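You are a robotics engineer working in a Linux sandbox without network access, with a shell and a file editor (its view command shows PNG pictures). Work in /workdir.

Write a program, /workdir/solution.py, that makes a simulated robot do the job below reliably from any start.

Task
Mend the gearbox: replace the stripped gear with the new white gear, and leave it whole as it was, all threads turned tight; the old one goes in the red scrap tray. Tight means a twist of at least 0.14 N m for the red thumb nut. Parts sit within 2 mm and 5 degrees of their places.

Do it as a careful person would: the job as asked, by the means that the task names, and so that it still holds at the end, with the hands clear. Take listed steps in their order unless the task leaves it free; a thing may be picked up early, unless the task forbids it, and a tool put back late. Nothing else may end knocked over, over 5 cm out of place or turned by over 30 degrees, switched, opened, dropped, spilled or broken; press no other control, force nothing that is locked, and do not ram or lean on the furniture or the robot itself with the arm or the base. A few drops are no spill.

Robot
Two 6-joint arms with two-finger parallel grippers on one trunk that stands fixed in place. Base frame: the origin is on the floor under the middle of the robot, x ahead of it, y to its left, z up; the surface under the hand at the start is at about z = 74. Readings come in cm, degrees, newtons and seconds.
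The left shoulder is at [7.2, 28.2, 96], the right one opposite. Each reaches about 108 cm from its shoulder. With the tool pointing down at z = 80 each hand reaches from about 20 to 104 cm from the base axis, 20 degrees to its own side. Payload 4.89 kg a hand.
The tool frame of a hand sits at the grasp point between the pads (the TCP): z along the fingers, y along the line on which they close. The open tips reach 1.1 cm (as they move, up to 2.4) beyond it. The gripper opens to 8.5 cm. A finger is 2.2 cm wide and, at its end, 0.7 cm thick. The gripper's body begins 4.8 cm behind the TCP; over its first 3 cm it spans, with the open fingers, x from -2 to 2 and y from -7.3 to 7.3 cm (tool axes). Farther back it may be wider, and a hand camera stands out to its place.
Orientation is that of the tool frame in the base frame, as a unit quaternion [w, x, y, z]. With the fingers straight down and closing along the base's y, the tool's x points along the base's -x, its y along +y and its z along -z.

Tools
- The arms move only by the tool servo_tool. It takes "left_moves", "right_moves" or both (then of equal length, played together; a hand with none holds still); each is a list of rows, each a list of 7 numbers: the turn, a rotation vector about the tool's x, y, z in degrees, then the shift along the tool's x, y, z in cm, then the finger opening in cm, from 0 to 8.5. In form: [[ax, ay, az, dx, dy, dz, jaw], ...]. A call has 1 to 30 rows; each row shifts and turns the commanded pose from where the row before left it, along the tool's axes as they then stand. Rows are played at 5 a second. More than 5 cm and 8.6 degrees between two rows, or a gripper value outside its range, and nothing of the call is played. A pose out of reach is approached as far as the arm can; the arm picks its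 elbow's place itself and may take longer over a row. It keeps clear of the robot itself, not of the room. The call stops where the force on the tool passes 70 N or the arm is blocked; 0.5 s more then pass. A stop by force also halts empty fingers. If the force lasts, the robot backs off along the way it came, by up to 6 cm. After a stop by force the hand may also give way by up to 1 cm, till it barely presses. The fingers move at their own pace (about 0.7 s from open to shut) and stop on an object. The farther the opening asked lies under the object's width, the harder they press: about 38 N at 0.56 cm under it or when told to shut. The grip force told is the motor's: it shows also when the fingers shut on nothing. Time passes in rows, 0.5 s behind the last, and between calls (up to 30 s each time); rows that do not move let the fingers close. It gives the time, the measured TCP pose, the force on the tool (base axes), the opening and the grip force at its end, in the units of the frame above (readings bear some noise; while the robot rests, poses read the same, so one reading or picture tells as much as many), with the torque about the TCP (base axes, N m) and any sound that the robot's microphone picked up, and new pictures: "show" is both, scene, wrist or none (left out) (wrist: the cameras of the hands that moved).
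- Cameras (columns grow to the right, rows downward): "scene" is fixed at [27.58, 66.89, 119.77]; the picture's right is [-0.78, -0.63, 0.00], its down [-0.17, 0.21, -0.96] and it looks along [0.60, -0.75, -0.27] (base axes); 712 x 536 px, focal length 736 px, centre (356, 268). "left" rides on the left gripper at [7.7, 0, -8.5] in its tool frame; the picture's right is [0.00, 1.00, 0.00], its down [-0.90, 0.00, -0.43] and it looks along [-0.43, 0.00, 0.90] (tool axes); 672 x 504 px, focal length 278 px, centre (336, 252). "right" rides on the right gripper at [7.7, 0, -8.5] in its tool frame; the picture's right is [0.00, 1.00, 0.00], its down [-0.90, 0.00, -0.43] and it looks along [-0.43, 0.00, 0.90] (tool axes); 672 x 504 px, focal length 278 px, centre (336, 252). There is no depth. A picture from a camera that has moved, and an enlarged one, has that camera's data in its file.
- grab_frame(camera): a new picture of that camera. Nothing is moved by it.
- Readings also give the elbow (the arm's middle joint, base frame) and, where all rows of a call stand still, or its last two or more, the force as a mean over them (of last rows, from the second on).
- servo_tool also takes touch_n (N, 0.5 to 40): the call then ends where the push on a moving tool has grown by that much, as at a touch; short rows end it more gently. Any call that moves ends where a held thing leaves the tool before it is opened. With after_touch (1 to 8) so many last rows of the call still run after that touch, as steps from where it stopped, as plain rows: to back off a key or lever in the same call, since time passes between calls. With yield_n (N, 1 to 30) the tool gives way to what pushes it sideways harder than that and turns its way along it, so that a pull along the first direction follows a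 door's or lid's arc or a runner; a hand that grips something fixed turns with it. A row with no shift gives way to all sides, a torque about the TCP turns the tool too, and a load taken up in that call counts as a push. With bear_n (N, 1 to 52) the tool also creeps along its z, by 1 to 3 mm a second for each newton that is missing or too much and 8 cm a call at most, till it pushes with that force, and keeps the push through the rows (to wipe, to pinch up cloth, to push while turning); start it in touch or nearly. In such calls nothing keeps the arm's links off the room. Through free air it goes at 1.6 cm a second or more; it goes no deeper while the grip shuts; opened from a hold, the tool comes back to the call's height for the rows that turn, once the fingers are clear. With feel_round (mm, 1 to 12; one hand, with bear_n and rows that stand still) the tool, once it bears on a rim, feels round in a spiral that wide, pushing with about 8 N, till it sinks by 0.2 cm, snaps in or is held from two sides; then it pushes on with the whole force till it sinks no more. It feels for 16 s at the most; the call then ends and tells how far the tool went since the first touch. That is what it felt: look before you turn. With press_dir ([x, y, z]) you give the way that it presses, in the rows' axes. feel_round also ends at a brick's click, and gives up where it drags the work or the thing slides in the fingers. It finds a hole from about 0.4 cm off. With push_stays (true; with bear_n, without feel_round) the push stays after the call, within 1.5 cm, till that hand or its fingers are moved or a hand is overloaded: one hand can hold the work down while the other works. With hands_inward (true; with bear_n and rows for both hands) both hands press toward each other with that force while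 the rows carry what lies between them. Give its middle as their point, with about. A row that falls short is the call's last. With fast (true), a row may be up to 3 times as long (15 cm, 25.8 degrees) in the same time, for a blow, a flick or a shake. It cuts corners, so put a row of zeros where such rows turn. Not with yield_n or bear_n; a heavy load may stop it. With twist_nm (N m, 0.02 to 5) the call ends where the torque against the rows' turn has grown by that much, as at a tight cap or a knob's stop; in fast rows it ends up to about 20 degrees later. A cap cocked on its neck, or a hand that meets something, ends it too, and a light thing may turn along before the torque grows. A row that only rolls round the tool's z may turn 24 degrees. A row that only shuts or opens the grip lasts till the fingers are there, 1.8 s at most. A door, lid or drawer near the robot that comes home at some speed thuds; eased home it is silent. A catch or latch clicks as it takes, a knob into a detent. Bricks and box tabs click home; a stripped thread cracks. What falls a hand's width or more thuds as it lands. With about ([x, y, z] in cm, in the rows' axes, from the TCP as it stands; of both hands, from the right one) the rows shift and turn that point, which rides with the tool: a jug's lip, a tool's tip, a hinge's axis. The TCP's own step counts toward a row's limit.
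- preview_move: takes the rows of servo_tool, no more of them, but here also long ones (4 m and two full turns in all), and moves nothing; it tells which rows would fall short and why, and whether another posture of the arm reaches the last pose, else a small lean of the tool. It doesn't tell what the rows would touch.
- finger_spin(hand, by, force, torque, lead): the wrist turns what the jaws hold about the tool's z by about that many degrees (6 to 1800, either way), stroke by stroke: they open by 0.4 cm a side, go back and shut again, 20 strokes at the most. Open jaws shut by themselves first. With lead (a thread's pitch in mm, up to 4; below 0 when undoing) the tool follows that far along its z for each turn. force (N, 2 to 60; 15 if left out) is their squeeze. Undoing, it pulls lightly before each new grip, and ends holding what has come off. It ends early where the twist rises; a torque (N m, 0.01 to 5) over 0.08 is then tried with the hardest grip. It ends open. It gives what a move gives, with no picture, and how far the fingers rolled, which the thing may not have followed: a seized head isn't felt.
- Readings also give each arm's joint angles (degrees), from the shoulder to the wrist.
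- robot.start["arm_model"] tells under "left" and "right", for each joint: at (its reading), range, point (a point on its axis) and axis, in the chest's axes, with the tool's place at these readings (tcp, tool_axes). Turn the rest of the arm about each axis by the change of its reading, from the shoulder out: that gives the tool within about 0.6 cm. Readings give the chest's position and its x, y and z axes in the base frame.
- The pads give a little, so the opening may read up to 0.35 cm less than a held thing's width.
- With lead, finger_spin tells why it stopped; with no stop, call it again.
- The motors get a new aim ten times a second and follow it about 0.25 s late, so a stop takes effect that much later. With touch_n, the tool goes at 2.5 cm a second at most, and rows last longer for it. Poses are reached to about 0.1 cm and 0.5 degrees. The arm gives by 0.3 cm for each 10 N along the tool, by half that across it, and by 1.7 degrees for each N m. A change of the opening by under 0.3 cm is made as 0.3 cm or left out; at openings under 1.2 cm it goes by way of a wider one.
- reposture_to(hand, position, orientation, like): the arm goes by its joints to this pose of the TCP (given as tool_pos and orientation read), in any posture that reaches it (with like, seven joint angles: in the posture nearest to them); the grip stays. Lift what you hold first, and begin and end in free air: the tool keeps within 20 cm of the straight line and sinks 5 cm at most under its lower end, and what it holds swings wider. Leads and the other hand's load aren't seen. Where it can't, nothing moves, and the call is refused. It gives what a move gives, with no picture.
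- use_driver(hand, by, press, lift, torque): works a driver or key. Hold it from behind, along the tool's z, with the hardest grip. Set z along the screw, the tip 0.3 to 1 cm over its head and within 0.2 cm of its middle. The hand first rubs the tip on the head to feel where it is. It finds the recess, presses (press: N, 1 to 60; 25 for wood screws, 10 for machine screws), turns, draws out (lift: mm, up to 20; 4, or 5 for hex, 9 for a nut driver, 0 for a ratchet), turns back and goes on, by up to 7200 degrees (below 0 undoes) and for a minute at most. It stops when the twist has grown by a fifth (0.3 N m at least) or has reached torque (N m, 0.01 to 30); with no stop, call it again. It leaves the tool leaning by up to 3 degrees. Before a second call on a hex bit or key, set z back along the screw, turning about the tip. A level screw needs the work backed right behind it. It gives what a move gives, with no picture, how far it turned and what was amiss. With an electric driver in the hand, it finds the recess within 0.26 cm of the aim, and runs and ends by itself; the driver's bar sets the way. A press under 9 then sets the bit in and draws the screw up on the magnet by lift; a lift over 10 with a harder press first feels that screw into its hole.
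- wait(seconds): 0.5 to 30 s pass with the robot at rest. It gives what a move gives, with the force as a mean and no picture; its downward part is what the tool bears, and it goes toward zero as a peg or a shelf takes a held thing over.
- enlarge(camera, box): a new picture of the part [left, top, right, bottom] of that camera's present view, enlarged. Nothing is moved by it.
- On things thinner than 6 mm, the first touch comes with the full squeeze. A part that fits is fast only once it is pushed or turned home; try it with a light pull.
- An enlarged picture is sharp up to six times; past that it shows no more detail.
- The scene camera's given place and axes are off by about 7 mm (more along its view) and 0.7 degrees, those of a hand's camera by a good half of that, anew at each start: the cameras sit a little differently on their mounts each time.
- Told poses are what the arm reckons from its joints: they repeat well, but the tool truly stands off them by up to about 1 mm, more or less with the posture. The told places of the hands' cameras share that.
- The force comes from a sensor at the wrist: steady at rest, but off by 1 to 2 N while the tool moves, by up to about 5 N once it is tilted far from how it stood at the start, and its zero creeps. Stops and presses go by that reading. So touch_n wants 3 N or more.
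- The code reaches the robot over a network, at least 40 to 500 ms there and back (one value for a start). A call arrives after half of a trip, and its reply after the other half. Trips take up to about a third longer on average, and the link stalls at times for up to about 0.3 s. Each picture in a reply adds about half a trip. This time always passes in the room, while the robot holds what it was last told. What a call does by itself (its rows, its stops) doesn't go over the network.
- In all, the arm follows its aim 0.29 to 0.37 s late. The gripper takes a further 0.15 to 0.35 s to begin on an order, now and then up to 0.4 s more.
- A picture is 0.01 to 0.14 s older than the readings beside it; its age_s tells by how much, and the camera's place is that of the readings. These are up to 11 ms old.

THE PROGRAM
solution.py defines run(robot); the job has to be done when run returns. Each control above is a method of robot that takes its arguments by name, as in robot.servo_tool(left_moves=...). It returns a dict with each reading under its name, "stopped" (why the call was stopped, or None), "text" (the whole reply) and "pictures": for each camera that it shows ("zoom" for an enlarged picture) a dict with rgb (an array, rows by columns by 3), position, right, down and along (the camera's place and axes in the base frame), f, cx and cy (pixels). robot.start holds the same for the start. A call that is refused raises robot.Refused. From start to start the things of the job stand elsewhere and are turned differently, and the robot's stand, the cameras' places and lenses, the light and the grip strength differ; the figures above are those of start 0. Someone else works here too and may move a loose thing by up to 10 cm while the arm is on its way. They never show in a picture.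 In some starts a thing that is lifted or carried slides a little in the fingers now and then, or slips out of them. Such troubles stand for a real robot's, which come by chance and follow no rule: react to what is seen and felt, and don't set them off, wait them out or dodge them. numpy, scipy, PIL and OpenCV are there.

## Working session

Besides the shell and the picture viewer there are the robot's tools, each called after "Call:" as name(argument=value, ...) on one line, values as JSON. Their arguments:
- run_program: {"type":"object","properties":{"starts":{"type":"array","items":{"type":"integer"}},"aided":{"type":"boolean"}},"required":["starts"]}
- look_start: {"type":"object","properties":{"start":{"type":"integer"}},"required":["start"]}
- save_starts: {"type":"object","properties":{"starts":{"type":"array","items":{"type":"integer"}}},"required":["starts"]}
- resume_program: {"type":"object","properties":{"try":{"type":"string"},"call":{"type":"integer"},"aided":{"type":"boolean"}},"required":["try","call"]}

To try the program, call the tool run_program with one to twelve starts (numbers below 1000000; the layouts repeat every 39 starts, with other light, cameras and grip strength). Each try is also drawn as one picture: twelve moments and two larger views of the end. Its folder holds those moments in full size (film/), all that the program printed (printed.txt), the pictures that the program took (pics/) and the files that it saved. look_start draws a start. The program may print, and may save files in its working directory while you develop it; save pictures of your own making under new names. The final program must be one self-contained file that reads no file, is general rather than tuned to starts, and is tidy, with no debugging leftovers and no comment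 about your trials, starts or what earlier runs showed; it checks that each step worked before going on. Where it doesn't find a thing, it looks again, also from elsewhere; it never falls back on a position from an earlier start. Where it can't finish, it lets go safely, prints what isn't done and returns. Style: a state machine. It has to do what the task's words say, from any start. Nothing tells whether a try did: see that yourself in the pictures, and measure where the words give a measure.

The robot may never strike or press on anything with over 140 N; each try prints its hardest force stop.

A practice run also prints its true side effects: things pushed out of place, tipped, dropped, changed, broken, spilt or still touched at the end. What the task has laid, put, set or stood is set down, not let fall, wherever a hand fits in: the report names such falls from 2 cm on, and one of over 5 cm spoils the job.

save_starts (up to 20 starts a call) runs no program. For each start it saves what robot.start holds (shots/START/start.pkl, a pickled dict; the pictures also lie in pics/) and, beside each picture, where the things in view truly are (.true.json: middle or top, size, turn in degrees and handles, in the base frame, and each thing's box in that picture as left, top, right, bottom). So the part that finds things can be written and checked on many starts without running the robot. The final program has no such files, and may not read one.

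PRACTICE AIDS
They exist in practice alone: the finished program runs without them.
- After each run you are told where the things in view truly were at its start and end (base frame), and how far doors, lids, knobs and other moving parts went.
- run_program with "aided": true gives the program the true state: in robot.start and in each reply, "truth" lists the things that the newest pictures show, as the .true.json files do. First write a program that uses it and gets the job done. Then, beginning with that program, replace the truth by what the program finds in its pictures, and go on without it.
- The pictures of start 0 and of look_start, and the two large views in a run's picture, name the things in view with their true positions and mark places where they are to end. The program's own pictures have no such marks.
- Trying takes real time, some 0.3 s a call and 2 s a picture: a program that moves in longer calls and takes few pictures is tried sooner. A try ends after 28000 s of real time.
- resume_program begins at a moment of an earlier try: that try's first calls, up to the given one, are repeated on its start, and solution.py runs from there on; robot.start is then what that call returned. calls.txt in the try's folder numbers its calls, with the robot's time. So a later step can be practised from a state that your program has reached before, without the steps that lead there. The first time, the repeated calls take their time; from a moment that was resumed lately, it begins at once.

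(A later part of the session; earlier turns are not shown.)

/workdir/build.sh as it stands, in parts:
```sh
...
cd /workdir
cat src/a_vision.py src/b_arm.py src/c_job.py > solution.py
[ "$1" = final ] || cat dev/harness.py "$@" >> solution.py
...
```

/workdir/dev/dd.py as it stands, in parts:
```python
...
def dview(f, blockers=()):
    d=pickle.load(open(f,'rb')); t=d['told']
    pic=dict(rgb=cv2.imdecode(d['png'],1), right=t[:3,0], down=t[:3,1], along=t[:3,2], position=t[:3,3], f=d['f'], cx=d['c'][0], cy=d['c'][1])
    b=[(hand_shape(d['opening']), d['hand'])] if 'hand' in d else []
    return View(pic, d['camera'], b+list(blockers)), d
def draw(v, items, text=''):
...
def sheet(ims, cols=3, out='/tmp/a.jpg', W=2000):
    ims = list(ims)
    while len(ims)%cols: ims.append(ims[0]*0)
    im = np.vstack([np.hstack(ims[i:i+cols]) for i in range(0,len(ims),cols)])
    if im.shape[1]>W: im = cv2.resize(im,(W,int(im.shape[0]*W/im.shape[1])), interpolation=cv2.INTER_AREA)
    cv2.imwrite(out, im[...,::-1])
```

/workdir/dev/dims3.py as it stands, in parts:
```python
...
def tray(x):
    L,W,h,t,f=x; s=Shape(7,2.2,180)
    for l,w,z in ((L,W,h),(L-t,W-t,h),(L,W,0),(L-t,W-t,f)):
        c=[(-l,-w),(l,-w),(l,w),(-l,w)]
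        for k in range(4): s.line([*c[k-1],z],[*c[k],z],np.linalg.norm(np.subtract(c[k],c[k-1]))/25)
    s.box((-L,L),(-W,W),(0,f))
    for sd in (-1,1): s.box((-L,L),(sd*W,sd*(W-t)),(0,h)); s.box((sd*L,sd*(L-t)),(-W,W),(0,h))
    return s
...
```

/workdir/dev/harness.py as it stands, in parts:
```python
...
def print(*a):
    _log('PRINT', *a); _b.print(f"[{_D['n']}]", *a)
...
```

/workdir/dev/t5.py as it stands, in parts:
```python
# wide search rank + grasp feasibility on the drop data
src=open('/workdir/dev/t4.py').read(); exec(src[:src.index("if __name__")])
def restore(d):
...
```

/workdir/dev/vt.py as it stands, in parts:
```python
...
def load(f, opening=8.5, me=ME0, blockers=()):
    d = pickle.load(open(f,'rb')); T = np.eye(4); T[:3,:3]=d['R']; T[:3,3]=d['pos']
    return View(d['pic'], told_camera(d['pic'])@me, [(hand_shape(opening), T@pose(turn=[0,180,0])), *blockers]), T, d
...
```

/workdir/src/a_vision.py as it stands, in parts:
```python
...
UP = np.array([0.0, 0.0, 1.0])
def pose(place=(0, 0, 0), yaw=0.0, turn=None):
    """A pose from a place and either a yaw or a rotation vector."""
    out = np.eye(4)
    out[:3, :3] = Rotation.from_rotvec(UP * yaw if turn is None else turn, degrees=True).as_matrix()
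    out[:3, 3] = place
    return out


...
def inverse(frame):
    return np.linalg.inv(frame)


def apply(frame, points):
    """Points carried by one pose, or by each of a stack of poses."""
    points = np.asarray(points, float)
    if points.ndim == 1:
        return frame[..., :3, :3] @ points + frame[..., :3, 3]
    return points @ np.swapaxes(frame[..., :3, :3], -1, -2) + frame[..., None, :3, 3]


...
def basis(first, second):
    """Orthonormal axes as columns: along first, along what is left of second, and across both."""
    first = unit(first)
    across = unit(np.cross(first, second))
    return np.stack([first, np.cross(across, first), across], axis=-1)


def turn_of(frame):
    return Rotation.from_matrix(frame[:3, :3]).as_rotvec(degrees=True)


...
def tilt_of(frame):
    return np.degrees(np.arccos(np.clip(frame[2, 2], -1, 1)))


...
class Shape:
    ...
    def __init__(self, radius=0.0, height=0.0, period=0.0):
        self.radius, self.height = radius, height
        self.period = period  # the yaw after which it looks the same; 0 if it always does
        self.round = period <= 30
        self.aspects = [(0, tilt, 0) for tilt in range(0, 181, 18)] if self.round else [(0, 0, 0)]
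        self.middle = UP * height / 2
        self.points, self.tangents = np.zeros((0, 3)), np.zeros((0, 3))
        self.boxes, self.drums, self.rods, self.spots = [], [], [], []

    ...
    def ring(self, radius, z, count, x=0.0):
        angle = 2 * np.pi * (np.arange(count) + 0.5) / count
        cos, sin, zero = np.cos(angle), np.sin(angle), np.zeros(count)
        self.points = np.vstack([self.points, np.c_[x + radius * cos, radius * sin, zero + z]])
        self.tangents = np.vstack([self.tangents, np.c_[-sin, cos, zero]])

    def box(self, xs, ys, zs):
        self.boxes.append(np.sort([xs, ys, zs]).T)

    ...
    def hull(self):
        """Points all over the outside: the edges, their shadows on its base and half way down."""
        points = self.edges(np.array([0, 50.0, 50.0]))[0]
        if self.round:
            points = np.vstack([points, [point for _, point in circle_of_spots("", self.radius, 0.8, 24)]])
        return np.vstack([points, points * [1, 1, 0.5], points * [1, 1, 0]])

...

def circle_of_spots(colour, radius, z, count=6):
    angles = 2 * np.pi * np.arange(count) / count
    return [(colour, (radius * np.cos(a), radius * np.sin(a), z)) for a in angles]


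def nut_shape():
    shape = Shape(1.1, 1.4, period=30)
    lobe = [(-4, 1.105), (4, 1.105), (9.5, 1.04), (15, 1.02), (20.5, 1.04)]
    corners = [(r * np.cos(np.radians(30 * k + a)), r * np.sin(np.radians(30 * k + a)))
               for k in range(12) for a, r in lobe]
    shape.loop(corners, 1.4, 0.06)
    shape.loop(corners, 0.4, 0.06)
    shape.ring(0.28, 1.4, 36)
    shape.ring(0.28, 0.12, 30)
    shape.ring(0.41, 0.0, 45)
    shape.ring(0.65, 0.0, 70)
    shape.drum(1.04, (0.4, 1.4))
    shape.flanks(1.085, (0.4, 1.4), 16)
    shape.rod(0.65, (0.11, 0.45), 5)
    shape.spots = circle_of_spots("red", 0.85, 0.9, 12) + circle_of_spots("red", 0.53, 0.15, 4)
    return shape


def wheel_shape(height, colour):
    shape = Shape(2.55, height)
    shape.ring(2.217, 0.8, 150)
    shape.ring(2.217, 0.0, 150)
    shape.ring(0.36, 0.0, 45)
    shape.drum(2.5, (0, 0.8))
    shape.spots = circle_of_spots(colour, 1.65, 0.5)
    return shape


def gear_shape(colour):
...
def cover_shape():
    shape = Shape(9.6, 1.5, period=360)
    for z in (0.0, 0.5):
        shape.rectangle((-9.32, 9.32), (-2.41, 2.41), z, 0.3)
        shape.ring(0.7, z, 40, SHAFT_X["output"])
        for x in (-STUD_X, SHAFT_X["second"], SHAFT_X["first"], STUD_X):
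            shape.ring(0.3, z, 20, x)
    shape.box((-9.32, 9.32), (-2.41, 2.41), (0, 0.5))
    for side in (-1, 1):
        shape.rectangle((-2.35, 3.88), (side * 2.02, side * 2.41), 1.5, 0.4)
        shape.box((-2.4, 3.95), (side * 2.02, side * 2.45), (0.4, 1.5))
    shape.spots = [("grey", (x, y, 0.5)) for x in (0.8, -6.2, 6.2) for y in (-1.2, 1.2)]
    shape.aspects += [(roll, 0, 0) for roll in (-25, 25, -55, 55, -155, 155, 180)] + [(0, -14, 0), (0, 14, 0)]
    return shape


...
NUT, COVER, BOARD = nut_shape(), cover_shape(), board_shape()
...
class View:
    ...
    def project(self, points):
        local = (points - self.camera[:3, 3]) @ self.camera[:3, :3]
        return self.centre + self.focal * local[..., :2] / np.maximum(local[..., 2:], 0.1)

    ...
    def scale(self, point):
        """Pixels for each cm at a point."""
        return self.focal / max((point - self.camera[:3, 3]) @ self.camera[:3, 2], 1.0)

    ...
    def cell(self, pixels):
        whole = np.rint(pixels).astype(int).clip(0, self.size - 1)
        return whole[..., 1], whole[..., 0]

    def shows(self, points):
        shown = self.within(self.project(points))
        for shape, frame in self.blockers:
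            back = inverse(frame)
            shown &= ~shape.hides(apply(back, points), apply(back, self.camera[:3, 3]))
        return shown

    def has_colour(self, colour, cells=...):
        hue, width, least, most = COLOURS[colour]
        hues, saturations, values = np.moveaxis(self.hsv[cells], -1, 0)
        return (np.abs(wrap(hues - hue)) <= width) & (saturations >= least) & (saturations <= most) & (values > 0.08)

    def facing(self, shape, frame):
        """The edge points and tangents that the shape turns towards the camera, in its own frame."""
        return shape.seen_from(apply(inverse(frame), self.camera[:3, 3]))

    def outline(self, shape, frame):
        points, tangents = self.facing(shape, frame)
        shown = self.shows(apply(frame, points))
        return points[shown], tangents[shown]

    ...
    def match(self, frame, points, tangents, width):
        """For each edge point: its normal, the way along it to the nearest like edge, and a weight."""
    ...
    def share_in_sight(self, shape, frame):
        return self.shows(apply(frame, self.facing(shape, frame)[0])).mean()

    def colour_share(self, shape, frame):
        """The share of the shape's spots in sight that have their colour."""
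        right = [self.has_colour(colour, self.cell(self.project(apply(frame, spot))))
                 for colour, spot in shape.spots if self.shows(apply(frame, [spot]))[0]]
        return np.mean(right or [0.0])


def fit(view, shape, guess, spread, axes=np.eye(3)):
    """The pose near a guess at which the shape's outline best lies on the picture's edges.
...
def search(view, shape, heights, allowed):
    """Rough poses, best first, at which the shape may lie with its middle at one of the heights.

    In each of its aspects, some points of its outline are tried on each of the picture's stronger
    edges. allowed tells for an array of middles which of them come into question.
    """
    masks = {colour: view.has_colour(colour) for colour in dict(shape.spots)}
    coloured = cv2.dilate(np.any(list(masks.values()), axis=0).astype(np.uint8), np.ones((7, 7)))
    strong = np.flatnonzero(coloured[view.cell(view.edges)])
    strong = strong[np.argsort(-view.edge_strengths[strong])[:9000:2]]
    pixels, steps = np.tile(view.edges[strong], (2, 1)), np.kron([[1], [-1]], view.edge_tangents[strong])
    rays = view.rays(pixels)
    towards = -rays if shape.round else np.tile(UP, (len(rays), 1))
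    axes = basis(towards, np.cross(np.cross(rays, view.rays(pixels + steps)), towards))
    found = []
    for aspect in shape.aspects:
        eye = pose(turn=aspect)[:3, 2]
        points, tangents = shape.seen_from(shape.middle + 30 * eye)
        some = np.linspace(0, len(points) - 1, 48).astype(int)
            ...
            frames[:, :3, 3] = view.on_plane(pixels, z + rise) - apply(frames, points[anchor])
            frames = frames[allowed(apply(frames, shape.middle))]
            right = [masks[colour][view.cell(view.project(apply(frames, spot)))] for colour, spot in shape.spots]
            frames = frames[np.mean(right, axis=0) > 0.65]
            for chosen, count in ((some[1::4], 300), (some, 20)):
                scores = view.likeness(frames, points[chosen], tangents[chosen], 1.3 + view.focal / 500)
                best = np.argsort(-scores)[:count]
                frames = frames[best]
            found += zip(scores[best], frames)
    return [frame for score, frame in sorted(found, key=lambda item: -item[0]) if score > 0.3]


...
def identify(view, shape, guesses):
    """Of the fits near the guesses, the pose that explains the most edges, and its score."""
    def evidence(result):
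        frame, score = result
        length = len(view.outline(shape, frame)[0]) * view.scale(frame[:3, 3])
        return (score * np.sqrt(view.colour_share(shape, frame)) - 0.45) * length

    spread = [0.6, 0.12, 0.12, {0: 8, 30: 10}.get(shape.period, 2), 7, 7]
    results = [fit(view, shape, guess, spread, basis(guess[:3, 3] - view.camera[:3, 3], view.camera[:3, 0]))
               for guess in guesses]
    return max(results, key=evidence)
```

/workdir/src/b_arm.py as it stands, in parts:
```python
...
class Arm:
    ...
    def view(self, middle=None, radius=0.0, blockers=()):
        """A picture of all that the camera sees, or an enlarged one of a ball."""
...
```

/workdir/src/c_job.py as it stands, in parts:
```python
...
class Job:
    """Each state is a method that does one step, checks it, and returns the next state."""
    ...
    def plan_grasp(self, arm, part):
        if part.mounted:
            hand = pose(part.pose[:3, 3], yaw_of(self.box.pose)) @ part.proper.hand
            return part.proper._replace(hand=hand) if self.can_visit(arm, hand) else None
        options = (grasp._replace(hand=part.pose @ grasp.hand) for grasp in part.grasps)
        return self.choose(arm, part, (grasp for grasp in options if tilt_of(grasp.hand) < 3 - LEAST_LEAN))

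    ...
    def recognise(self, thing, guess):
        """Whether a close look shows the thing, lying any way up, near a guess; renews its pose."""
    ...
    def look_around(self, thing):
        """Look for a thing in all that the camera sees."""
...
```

```bash
cd /workdir && cat > dev/t4.py <<'EOF'
exec(open('/workdir/dev/dd.py').read())
from multiprocessing import Pool
cv2.setNumThreads(1)
j=Job(R)
NAMES=['red thumb nut']*2+['gearbox cover','yellow output gear','green gear','stripped gear','white gear']
def restore(d):
    for t,P in zip((j.box,j.tray,*j.parts),d['poses']): t.pose=P
    for p,m in zip(j.parts,d['mounted']):
        p.mounted=m
        if not m and p is not j.white: p.pose=None
def setup(f):
    d=pickle.load(open(f,'rb')); part=j.parts[d['part']]; restore(d)
    bl=[(j.box.shape,d['poses'][0]),(j.tray.shape,d['poses'][1])]+[(p.shape,P) for p,P,m in zip(j.parts,d['poses'][2:],d['mounted']) if m and p is not part]
    v,d=dview(f,bl); z=pickle.load(open(f[:-5]+'z.pkl','rb')); vz=dview(f[:-5]+'z.pkl')[0] if f[-5]=='w' else v
    T=min((t for t in z['truth'] if t['name']==NAMES[d['part']] and 'centre' in t), key=lambda t: np.linalg.norm(vz.project(np.array(t['centre']))-vz.size/2))
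    return v,d,part,T
def one(f):
    v,d,part,T=setup(f); shape=part.shape; c=np.array(T['centre']); t0=time.time()
    j.arm.view=lambda *a,**k: v
    part.pose=None
    ok=j.recognise(part,pose(c-shape.middle+np.random.default_rng(0).normal(size=3)*0.25))
    if not ok: return f,None,f'BAD {f[14:-4]} {part.name[:5]} none'
    F=part.pose; p,t=v.outline(shape,F); sc=v.match(F,p,t,1)[2].mean()
    err=np.linalg.norm(apply(F,shape.middle)-c); bad=err>0.5 or abs(tilt_of(F)-T['tilt'])>5
    return f,F,f"{'BAD' if bad else 'ok '} {f[14:-4]} {part.name[:5]} s{sc:.2f} v{v.share_in_sight(shape,F):.2f} c{v.colour_share(shape,F):.1f} err {err:.2f} tilt {tilt_of(F):.0f}/{T['tilt']} t {time.time()-t0:.1f}"
if __name__=='__main__':
    fs=sorted(glob.glob(sys.argv[1]))
    with Pool(2) as P: res=P.map(one,fs,1)
    pickle.dump(res,open('/tmp/t4.pkl','wb')); open('/tmp/t4.txt','w').write('\n'.join(r[2] for r in res)+'\n')
    print(len(res),'\n'.join(r[2] for r in res if r[2][:2]!='ok'))
EOF
export OMP_NUM_THREADS=1 OPENBLAS_NUM_THREADS=1; time python dev/t4.py '/workdir/runs/012_*/d*_[ab]z.pkl'
```

```text
143 BAD 012_start1/d01_az thumb none
BAD 012_start10/d09_az strip none
BAD 012_start12/d01_az thumb none
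BAD 012_start14/d02_az thumb none
BAD 012_start15/d03_az yello none
BAD 012_start15/d08_az white none
BAD 012_start15/d08_bz white s0.73 v1.00 c1.0 err 0.69 tilt 129/36 t 5.5
BAD 012_start16/d03_az yello s0.74 v0.78 c1.0 err 2.26 tilt 131/18 t 4.3
BAD 012_start2/d07_az green none
BAD 012_start3/d03_az yello s0.83 v0.73 c1.0 err 0.27 tilt 134/141 t 3.4
BAD 012_start3/d06_az strip none
BAD 012_start3/d09_az cover s0.76 v0.97 c1.0 err 1.02 tilt 170/10 t 5.4
real	4m53.029s
user	9m39.271s
sys	0m0.780s
```

```bash
cd /workdir && cat > dev/t4v.py <<'EOF'
src=open('/workdir/dev/t4.py').read(); exec(src[:src.index("if __name")])
ims=[]
for f,F,txt in pickle.load(open('/tmp/t4.pkl','rb')):
    if txt[:2]=='ok': continue
    v,d,part,T=setup(f); ims.append(draw(v,[(part.shape,F)] if F is not None else [],txt[13:34]))
sheet(ims,4)
EOF
python dev/t4v.py
```

```text
(no output)
```

View /tmp/a.jpg

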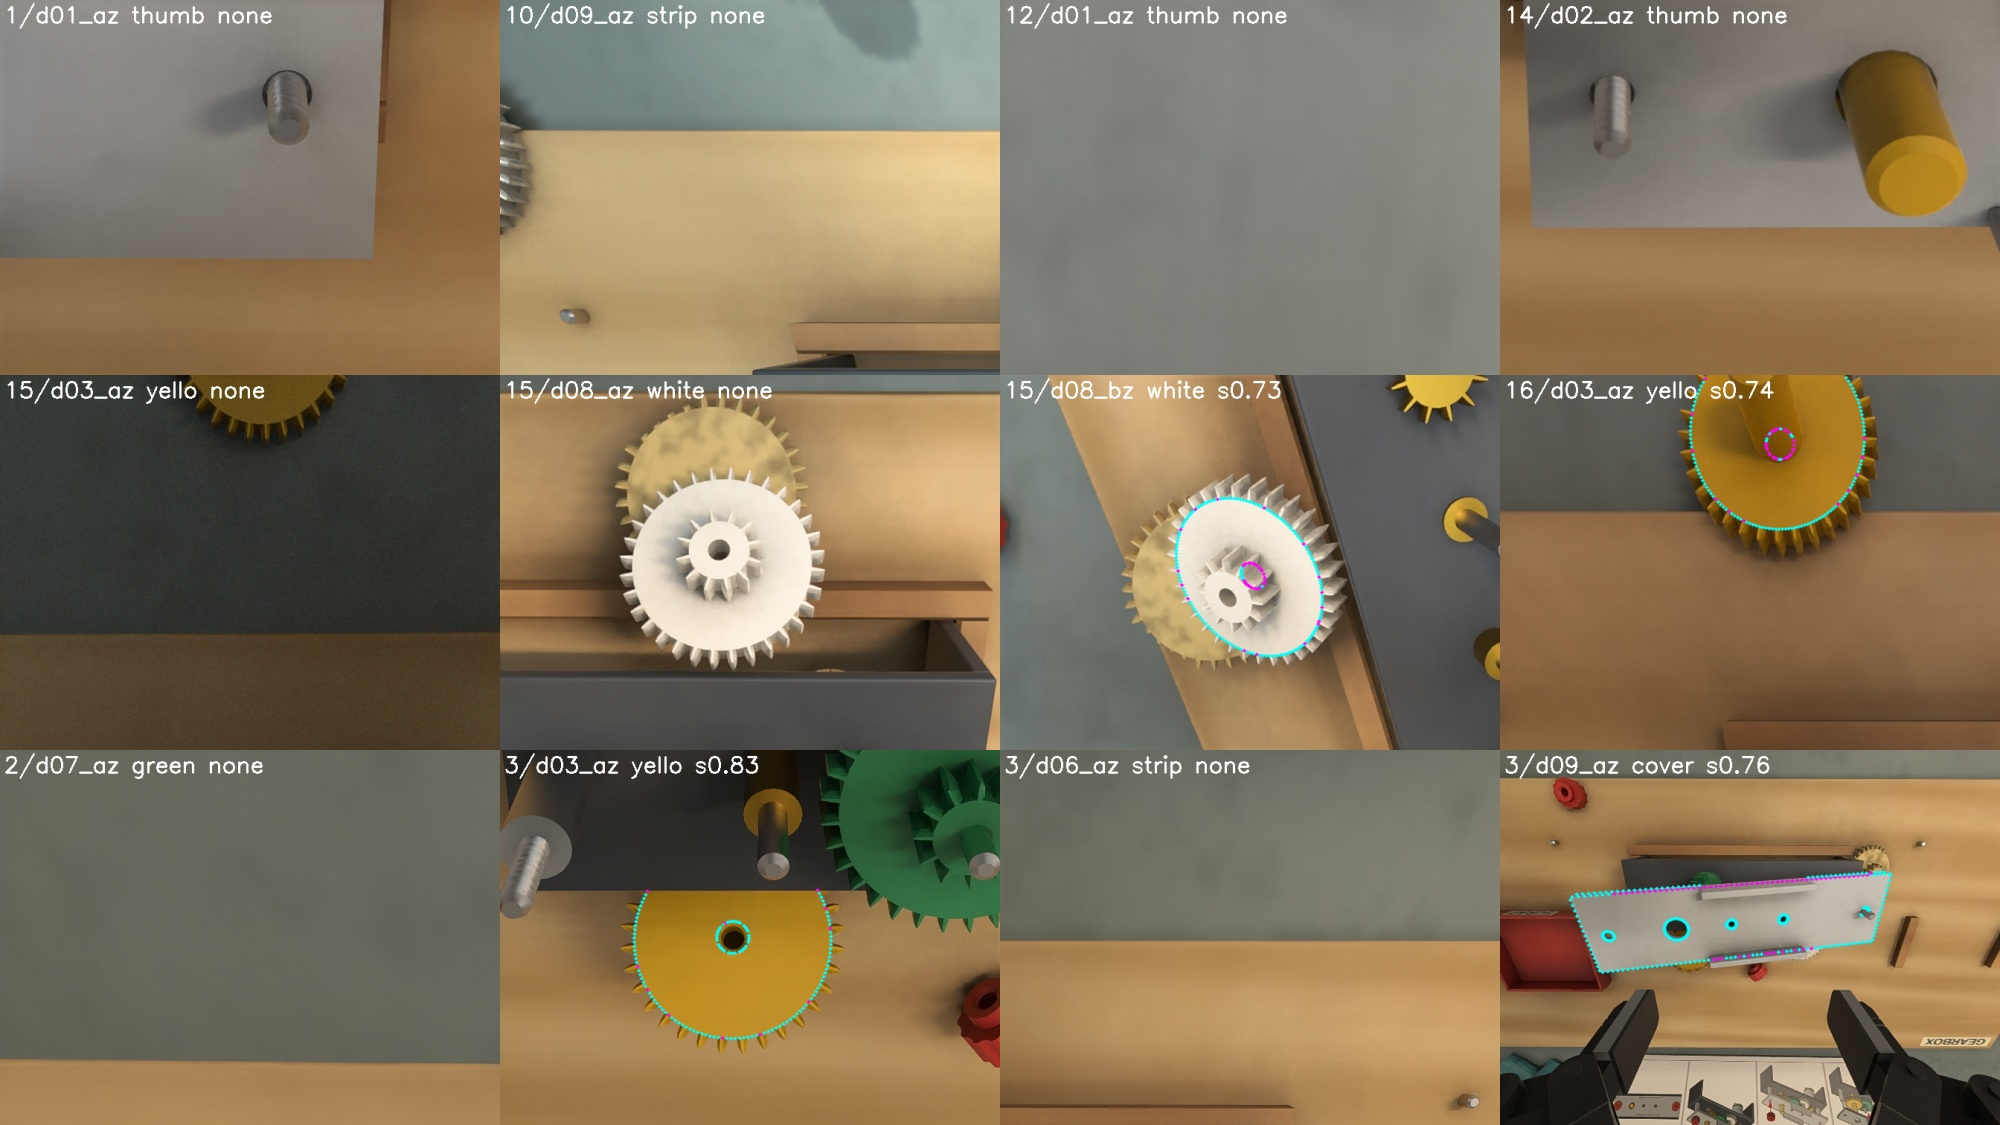

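```bash
cd /workdir && cat > dev/t5.py <<'EOF'
# wide search rank + grasp feasibility on the drop data
src=open('/workdir/dev/t4.py').read(); exec(src[:src.index("if __name")])
def wide(f):
    v,d,part,T=setup(f); c=np.array(T['centre']); t0=time.time(); G=[]
    part.pose=None
    j.arm.view=lambda *a,**k: v
    j.recognise=lambda thing,g: G.append(g)
    j.look_around(part)
    e=[np.linalg.norm(v.project(apply(g,part.shape.middle))-v.project(c))/v.scale(c) for g in G]
    rank=next((k for k,x in enumerate(e) if x<0.8+0.2*part.shape.radius),-1)
    im=v.rgb.copy()
    for k,g in enumerate(G[:6]):
        p,t=v.facing(part.shape,g); px=v.project(apply(g,p))
        for q in px: cv2.circle(im,(int(q[0]*16),int(q[1]*16)),5,(0,255,255),-1,cv2.LINE_AA,4)
        cv2.putText(im,str(k),tuple(int(x) for x in px.max(0)),0,0.6,(255,0,255),2)
    cv2.drawMarker(im,tuple(int(x) for x in v.project(c)),(0,0,255),0,14,2); cv2.putText(im,f[23:-4]+part.name[:5],(5,490),0,0.8,(255,255,255),2)
    return (f[23:-4],part.name[:5],rank,int(v.shows(c[None])[0]),round(T['tilt']),round(time.time()-t0)),im
def plan(r):
    f,F,txt=r; d=pickle.load(open(f,'rb')); restore(d); part=j.parts[d['part']]; part.pose=F; t0=time.time(); out=[]
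    for a in j.arms:
        g=j.plan_grasp(a,part); out.append('none' if g is None else f"c{g.cost:.0f} w{g.width} lean{tilt_of(g.hand):.0f} p{tilt_of(inverse(F)@g.hand):.0f}")
    return f"{f[14:-7]} {part.name[:5]} {apply(inverse(j.box.pose)@F,part.shape.middle).round(1)} t{tilt_of(F):.0f} "+' | '.join(out)+f' {time.time()-t0:.0f}s'
if __name__=='__main__':
    res=[r for r in pickle.load(open('/tmp/t4.pkl','rb')) if r[2][:2]=='ok']
    with Pool(2) as P:
        if sys.argv[1]=='wide':
            out=P.map(wide,[r[0][:-5]+'w.pkl' for r in res][::int(sys.argv[2])],1); print(np.bincount([o[0][2]+1 for o in out]),max(o[0][5] for o in out))
            bad=sorted((o for o in out if not 0<=o[0][2]<3),key=lambda o:o[0][2]); print(*[o[0] for o in bad])
            sheet([o[1] for o in bad[:9]] or [out[0][1]],3)
        else: open('/tmp/t5.txt','w').write('\n'.join(P.map(plan,list({r[0][:-7]:r for r in res}.values()),1))+'\n')
EOF
export OMP_NUM_THREADS=1 OPENBLAS_NUM_THREADS=1; time python dev/t5.py wide 3
```

```text
[13 26  3  1  1] 4
('1/d07_aw', 'white', -1, 1, 29, 3) ('10/d10_bw', 'white', -1, 1, 180, 3) ('12/d06_aw', 'white', -1, 1, 22, 4) ('14/d02_bw', 'thumb', -1, 1, 90, 1) ('14/d05_bw', 'strip', -1, 1, 22, 3) ('15/d06_bw', 'strip', -1, 1, 0, 3) ('16/d06_bw', 'strip', -1, 1, 180, 4) ('2/d02_bw', 'thumb', -1, 1, 0, 1) ('22/d06_aw', 'strip', -1, 1, 149, 4) ('3/d05_bw', 'strip', -1, 1, 0, 3) ('3/d07_bw', 'white', -1, 1, 13, 4) ('3/d09_bw', 'cover', -1, 1, 10, 3) ('4/d02_aw', 'thumb', -1, 1, 0, 1) ('3/d02_aw', 'thumb', 3, 1, 180, 1)
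real	0m38.529s
user	1m13.750s
sys	0m0.488s
```

View /tmp/a.jpg

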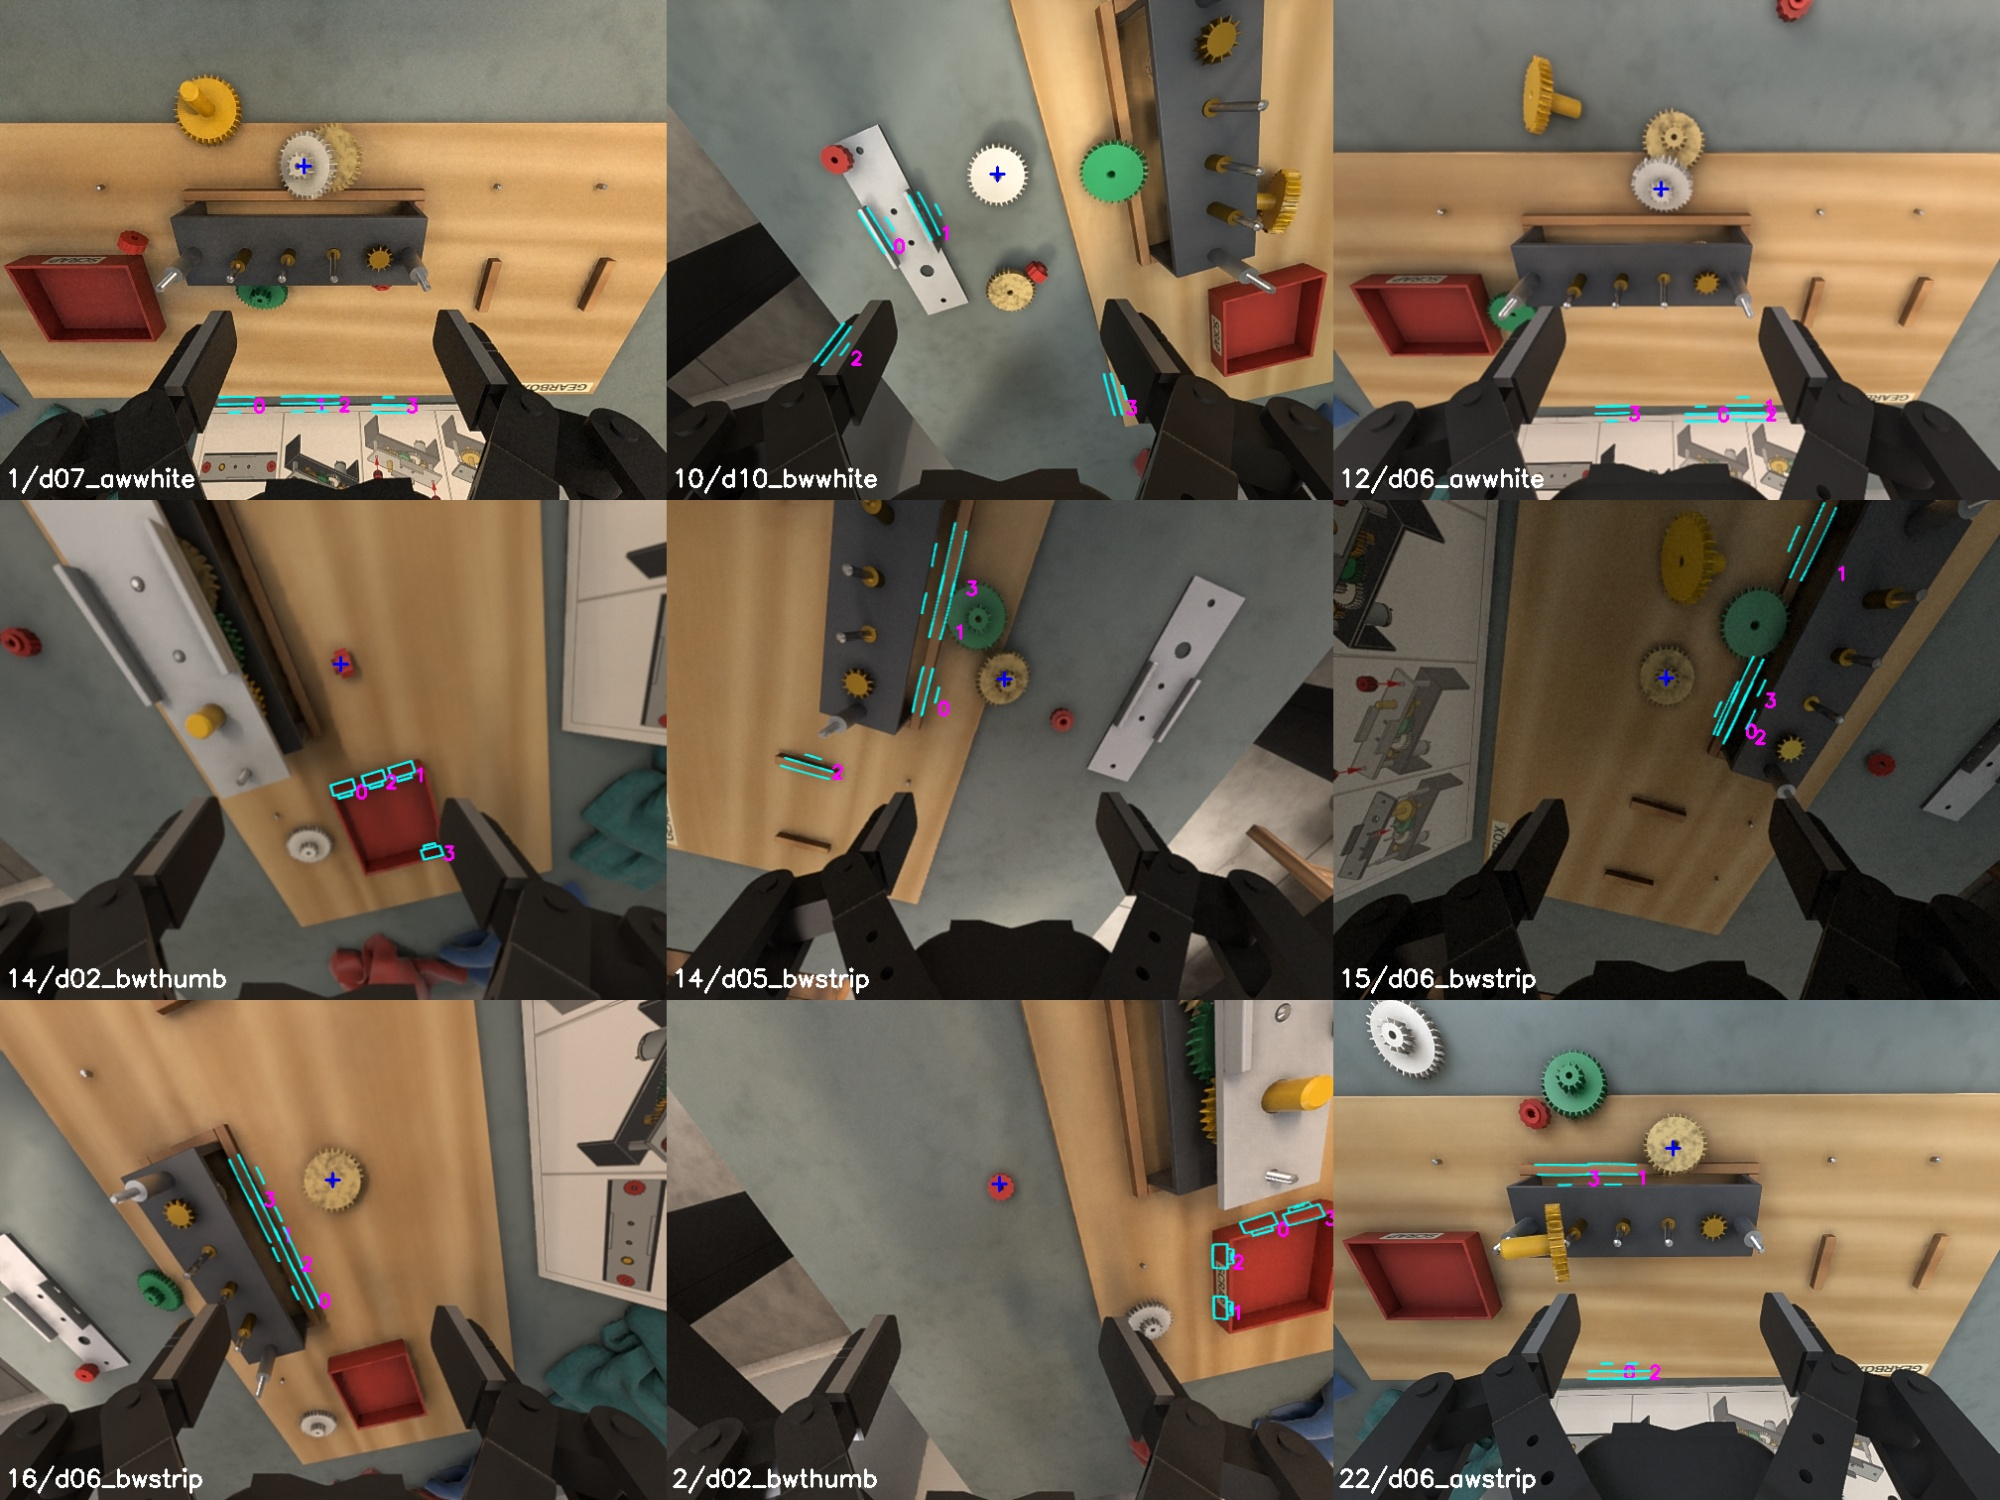

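```bash
cd /workdir && python - <<'EOF'
import re
p='src/a_vision.py'; s=open(p).read()
s=s.replace("""        self.middle = UP * height / 2
""","""        self.middle = UP * height / 2
        self.flip = None  # the half turn after which it looks much the same from its other side
""")
s=s.replace("""    shape.spots = circle_of_spots("red", 0.85, 0.9, 12) + circle_of_spots("red", 0.53, 0.15, 4)
""","""    shape.spots = circle_of_spots("red", 0.85, 0.9, 12) + circle_of_spots("red", 0.53, 0.15, 4)
    shape.flip = pose(UP * 1.8, turn=(180, 0, 0))
""")
s=s.replace("""    shape.spots = circle_of_spots(colour, 1.65, 0.5)
""","""    shape.spots = circle_of_spots(colour, 1.65, 0.5)
    shape.aspects = [(0, tilt, 0) for tilt in (0, 18, 35, 50, 65, 115, 130, 145, 162, 180)]
    shape.flip = pose(UP * 0.8, turn=(180, 0, 0))
""")
s=s.replace("""(0, -14, 0), (0, 14, 0)]
""","""(0, -14, 0), (0, 14, 0)]
    shape.flip = pose(UP * 0.5, turn=(180, 0, 0))
""")
s=s.replace("""    masks = {colour: view.has_colour(colour) for colour in dict(shape.spots)}
    coloured = cv2.dilate(np.any(list(masks.values()), axis=0).astype(np.uint8), np.ones((7, 7)))
    strong = np.flatnonzero(coloured[view.cell(view.edges)])
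""","""    masks = {colour: view.has_colour(colour) for colour in dict(shape.spots)}
    coloured = np.any(list(masks.values()), axis=0).astype(np.uint8)
    halo = circle(1.2 * np.hypot(shape.radius, shape.height / 2), 0, 12) @ view.camera[:3, :3].T
    strong = np.flatnonzero(cv2.dilate(coloured, np.ones((7, 7)))[view.cell(view.edges)])
""")
s=s.replace("""            found += zip(scores[best], frames)
    return [frame for score, frame in sorted(found, key=lambda item: -item[0]) if score > 0.3]
""","""            blending = coloured[view.cell(view.project(apply(frames, [shape.middle]) + halo))].mean(1)
            found += zip(scores[best] * (1 - 0.5 * blending * (shape is NUT)), frames)
    return [frame for score, frame in sorted(found, key=lambda item: -item[0]) if score > 0.25]
""")
s=s.replace("""def circle_of_spots(colour, radius, z, count=6):
    angles = 2 * np.pi * np.arange(count) / count
    return [(colour, (radius * np.cos(a), radius * np.sin(a), z)) for a in angles]
""","""def circle_of_spots(colour, radius, z, count=6):
    return [(colour, point) for point in circle(radius, z, count)]
""")
s=s.replace("""def turn_of(frame):""","""def circle(radius, z, count):
    angles = 2 * np.pi * (np.arange(count) + 0.5) / count
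    return np.c_[radius * np.cos(angles), radius * np.sin(angles), np.full(count, z)]


def turn_of(frame):""")
s=s.replace("""        angle = 2 * np.pi * (np.arange(count) + 0.5) / count
        cos, sin, zero = np.cos(angle), np.sin(angle), np.zeros(count)
        self.points = np.vstack([self.points, np.c_[x + radius * cos, radius * sin, zero + z]])
        self.tangents = np.vstack([self.tangents, np.c_[-sin, cos, zero]])
""","""        self.points = np.vstack([self.points, circle(radius, z, count) + [x, 0, 0]])
        self.tangents = np.vstack([self.tangents, np.cross(UP, circle(1, 0, count))])
""")
s=s.replace("""np.vstack([points, [point for _, point in circle_of_spots("", self.radius, 0.8, 24)]])""","""np.vstack([points, circle(self.radius, 0.8, 24)])""")
s=s.replace("""    spread = [0.6, 0.12, 0.12, {0: 8, 30: 10}.get(shape.period, 2), 7, 7]
    results = [fit(view, shape, guess, spread, basis(guess[:3, 3] - view.camera[:3, 3], view.camera[:3, 0]))
               for guess in guesses]
    return max(results, key=evidence)
""","""    def refined(guess):
        spread = [0.6, 0.12, 0.12, {0: 8, 30: 10}.get(shape.period, 2), 7, 7]
        return fit(view, shape, guess, spread, basis(guess[:3, 3] - view.camera[:3, 3], view.camera[:3, 0]))

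    best = max(map(refined, guesses), key=evidence)
    return best if shape.flip is None else max(best, refined(best[0] @ shape.flip), key=evidence)
""")
open(p,'w').write(s)
EOF
export OMP_NUM_THREADS=1 OPENBLAS_NUM_THREADS=1; time python dev/t5.py wide 1
```

```text
[  6 121   3   1] 4
('10/d04_aw', 'green', -1, 1, 0, 0) ('10/d10_aw', 'white', -1, 1, 180, 3) ('15/d09_bw', 'cover', -1, 1, 0, 3) ('22/d02_aw', 'thumb', -1, 1, 180, 1) ('3/d08_aw', 'cover', -1, 1, 0, 3) ('3/d09_bw', 'cover', -1, 1, 10, 4)
real	1m59.412s
user	3m54.608s
sys	0m1.116s
```

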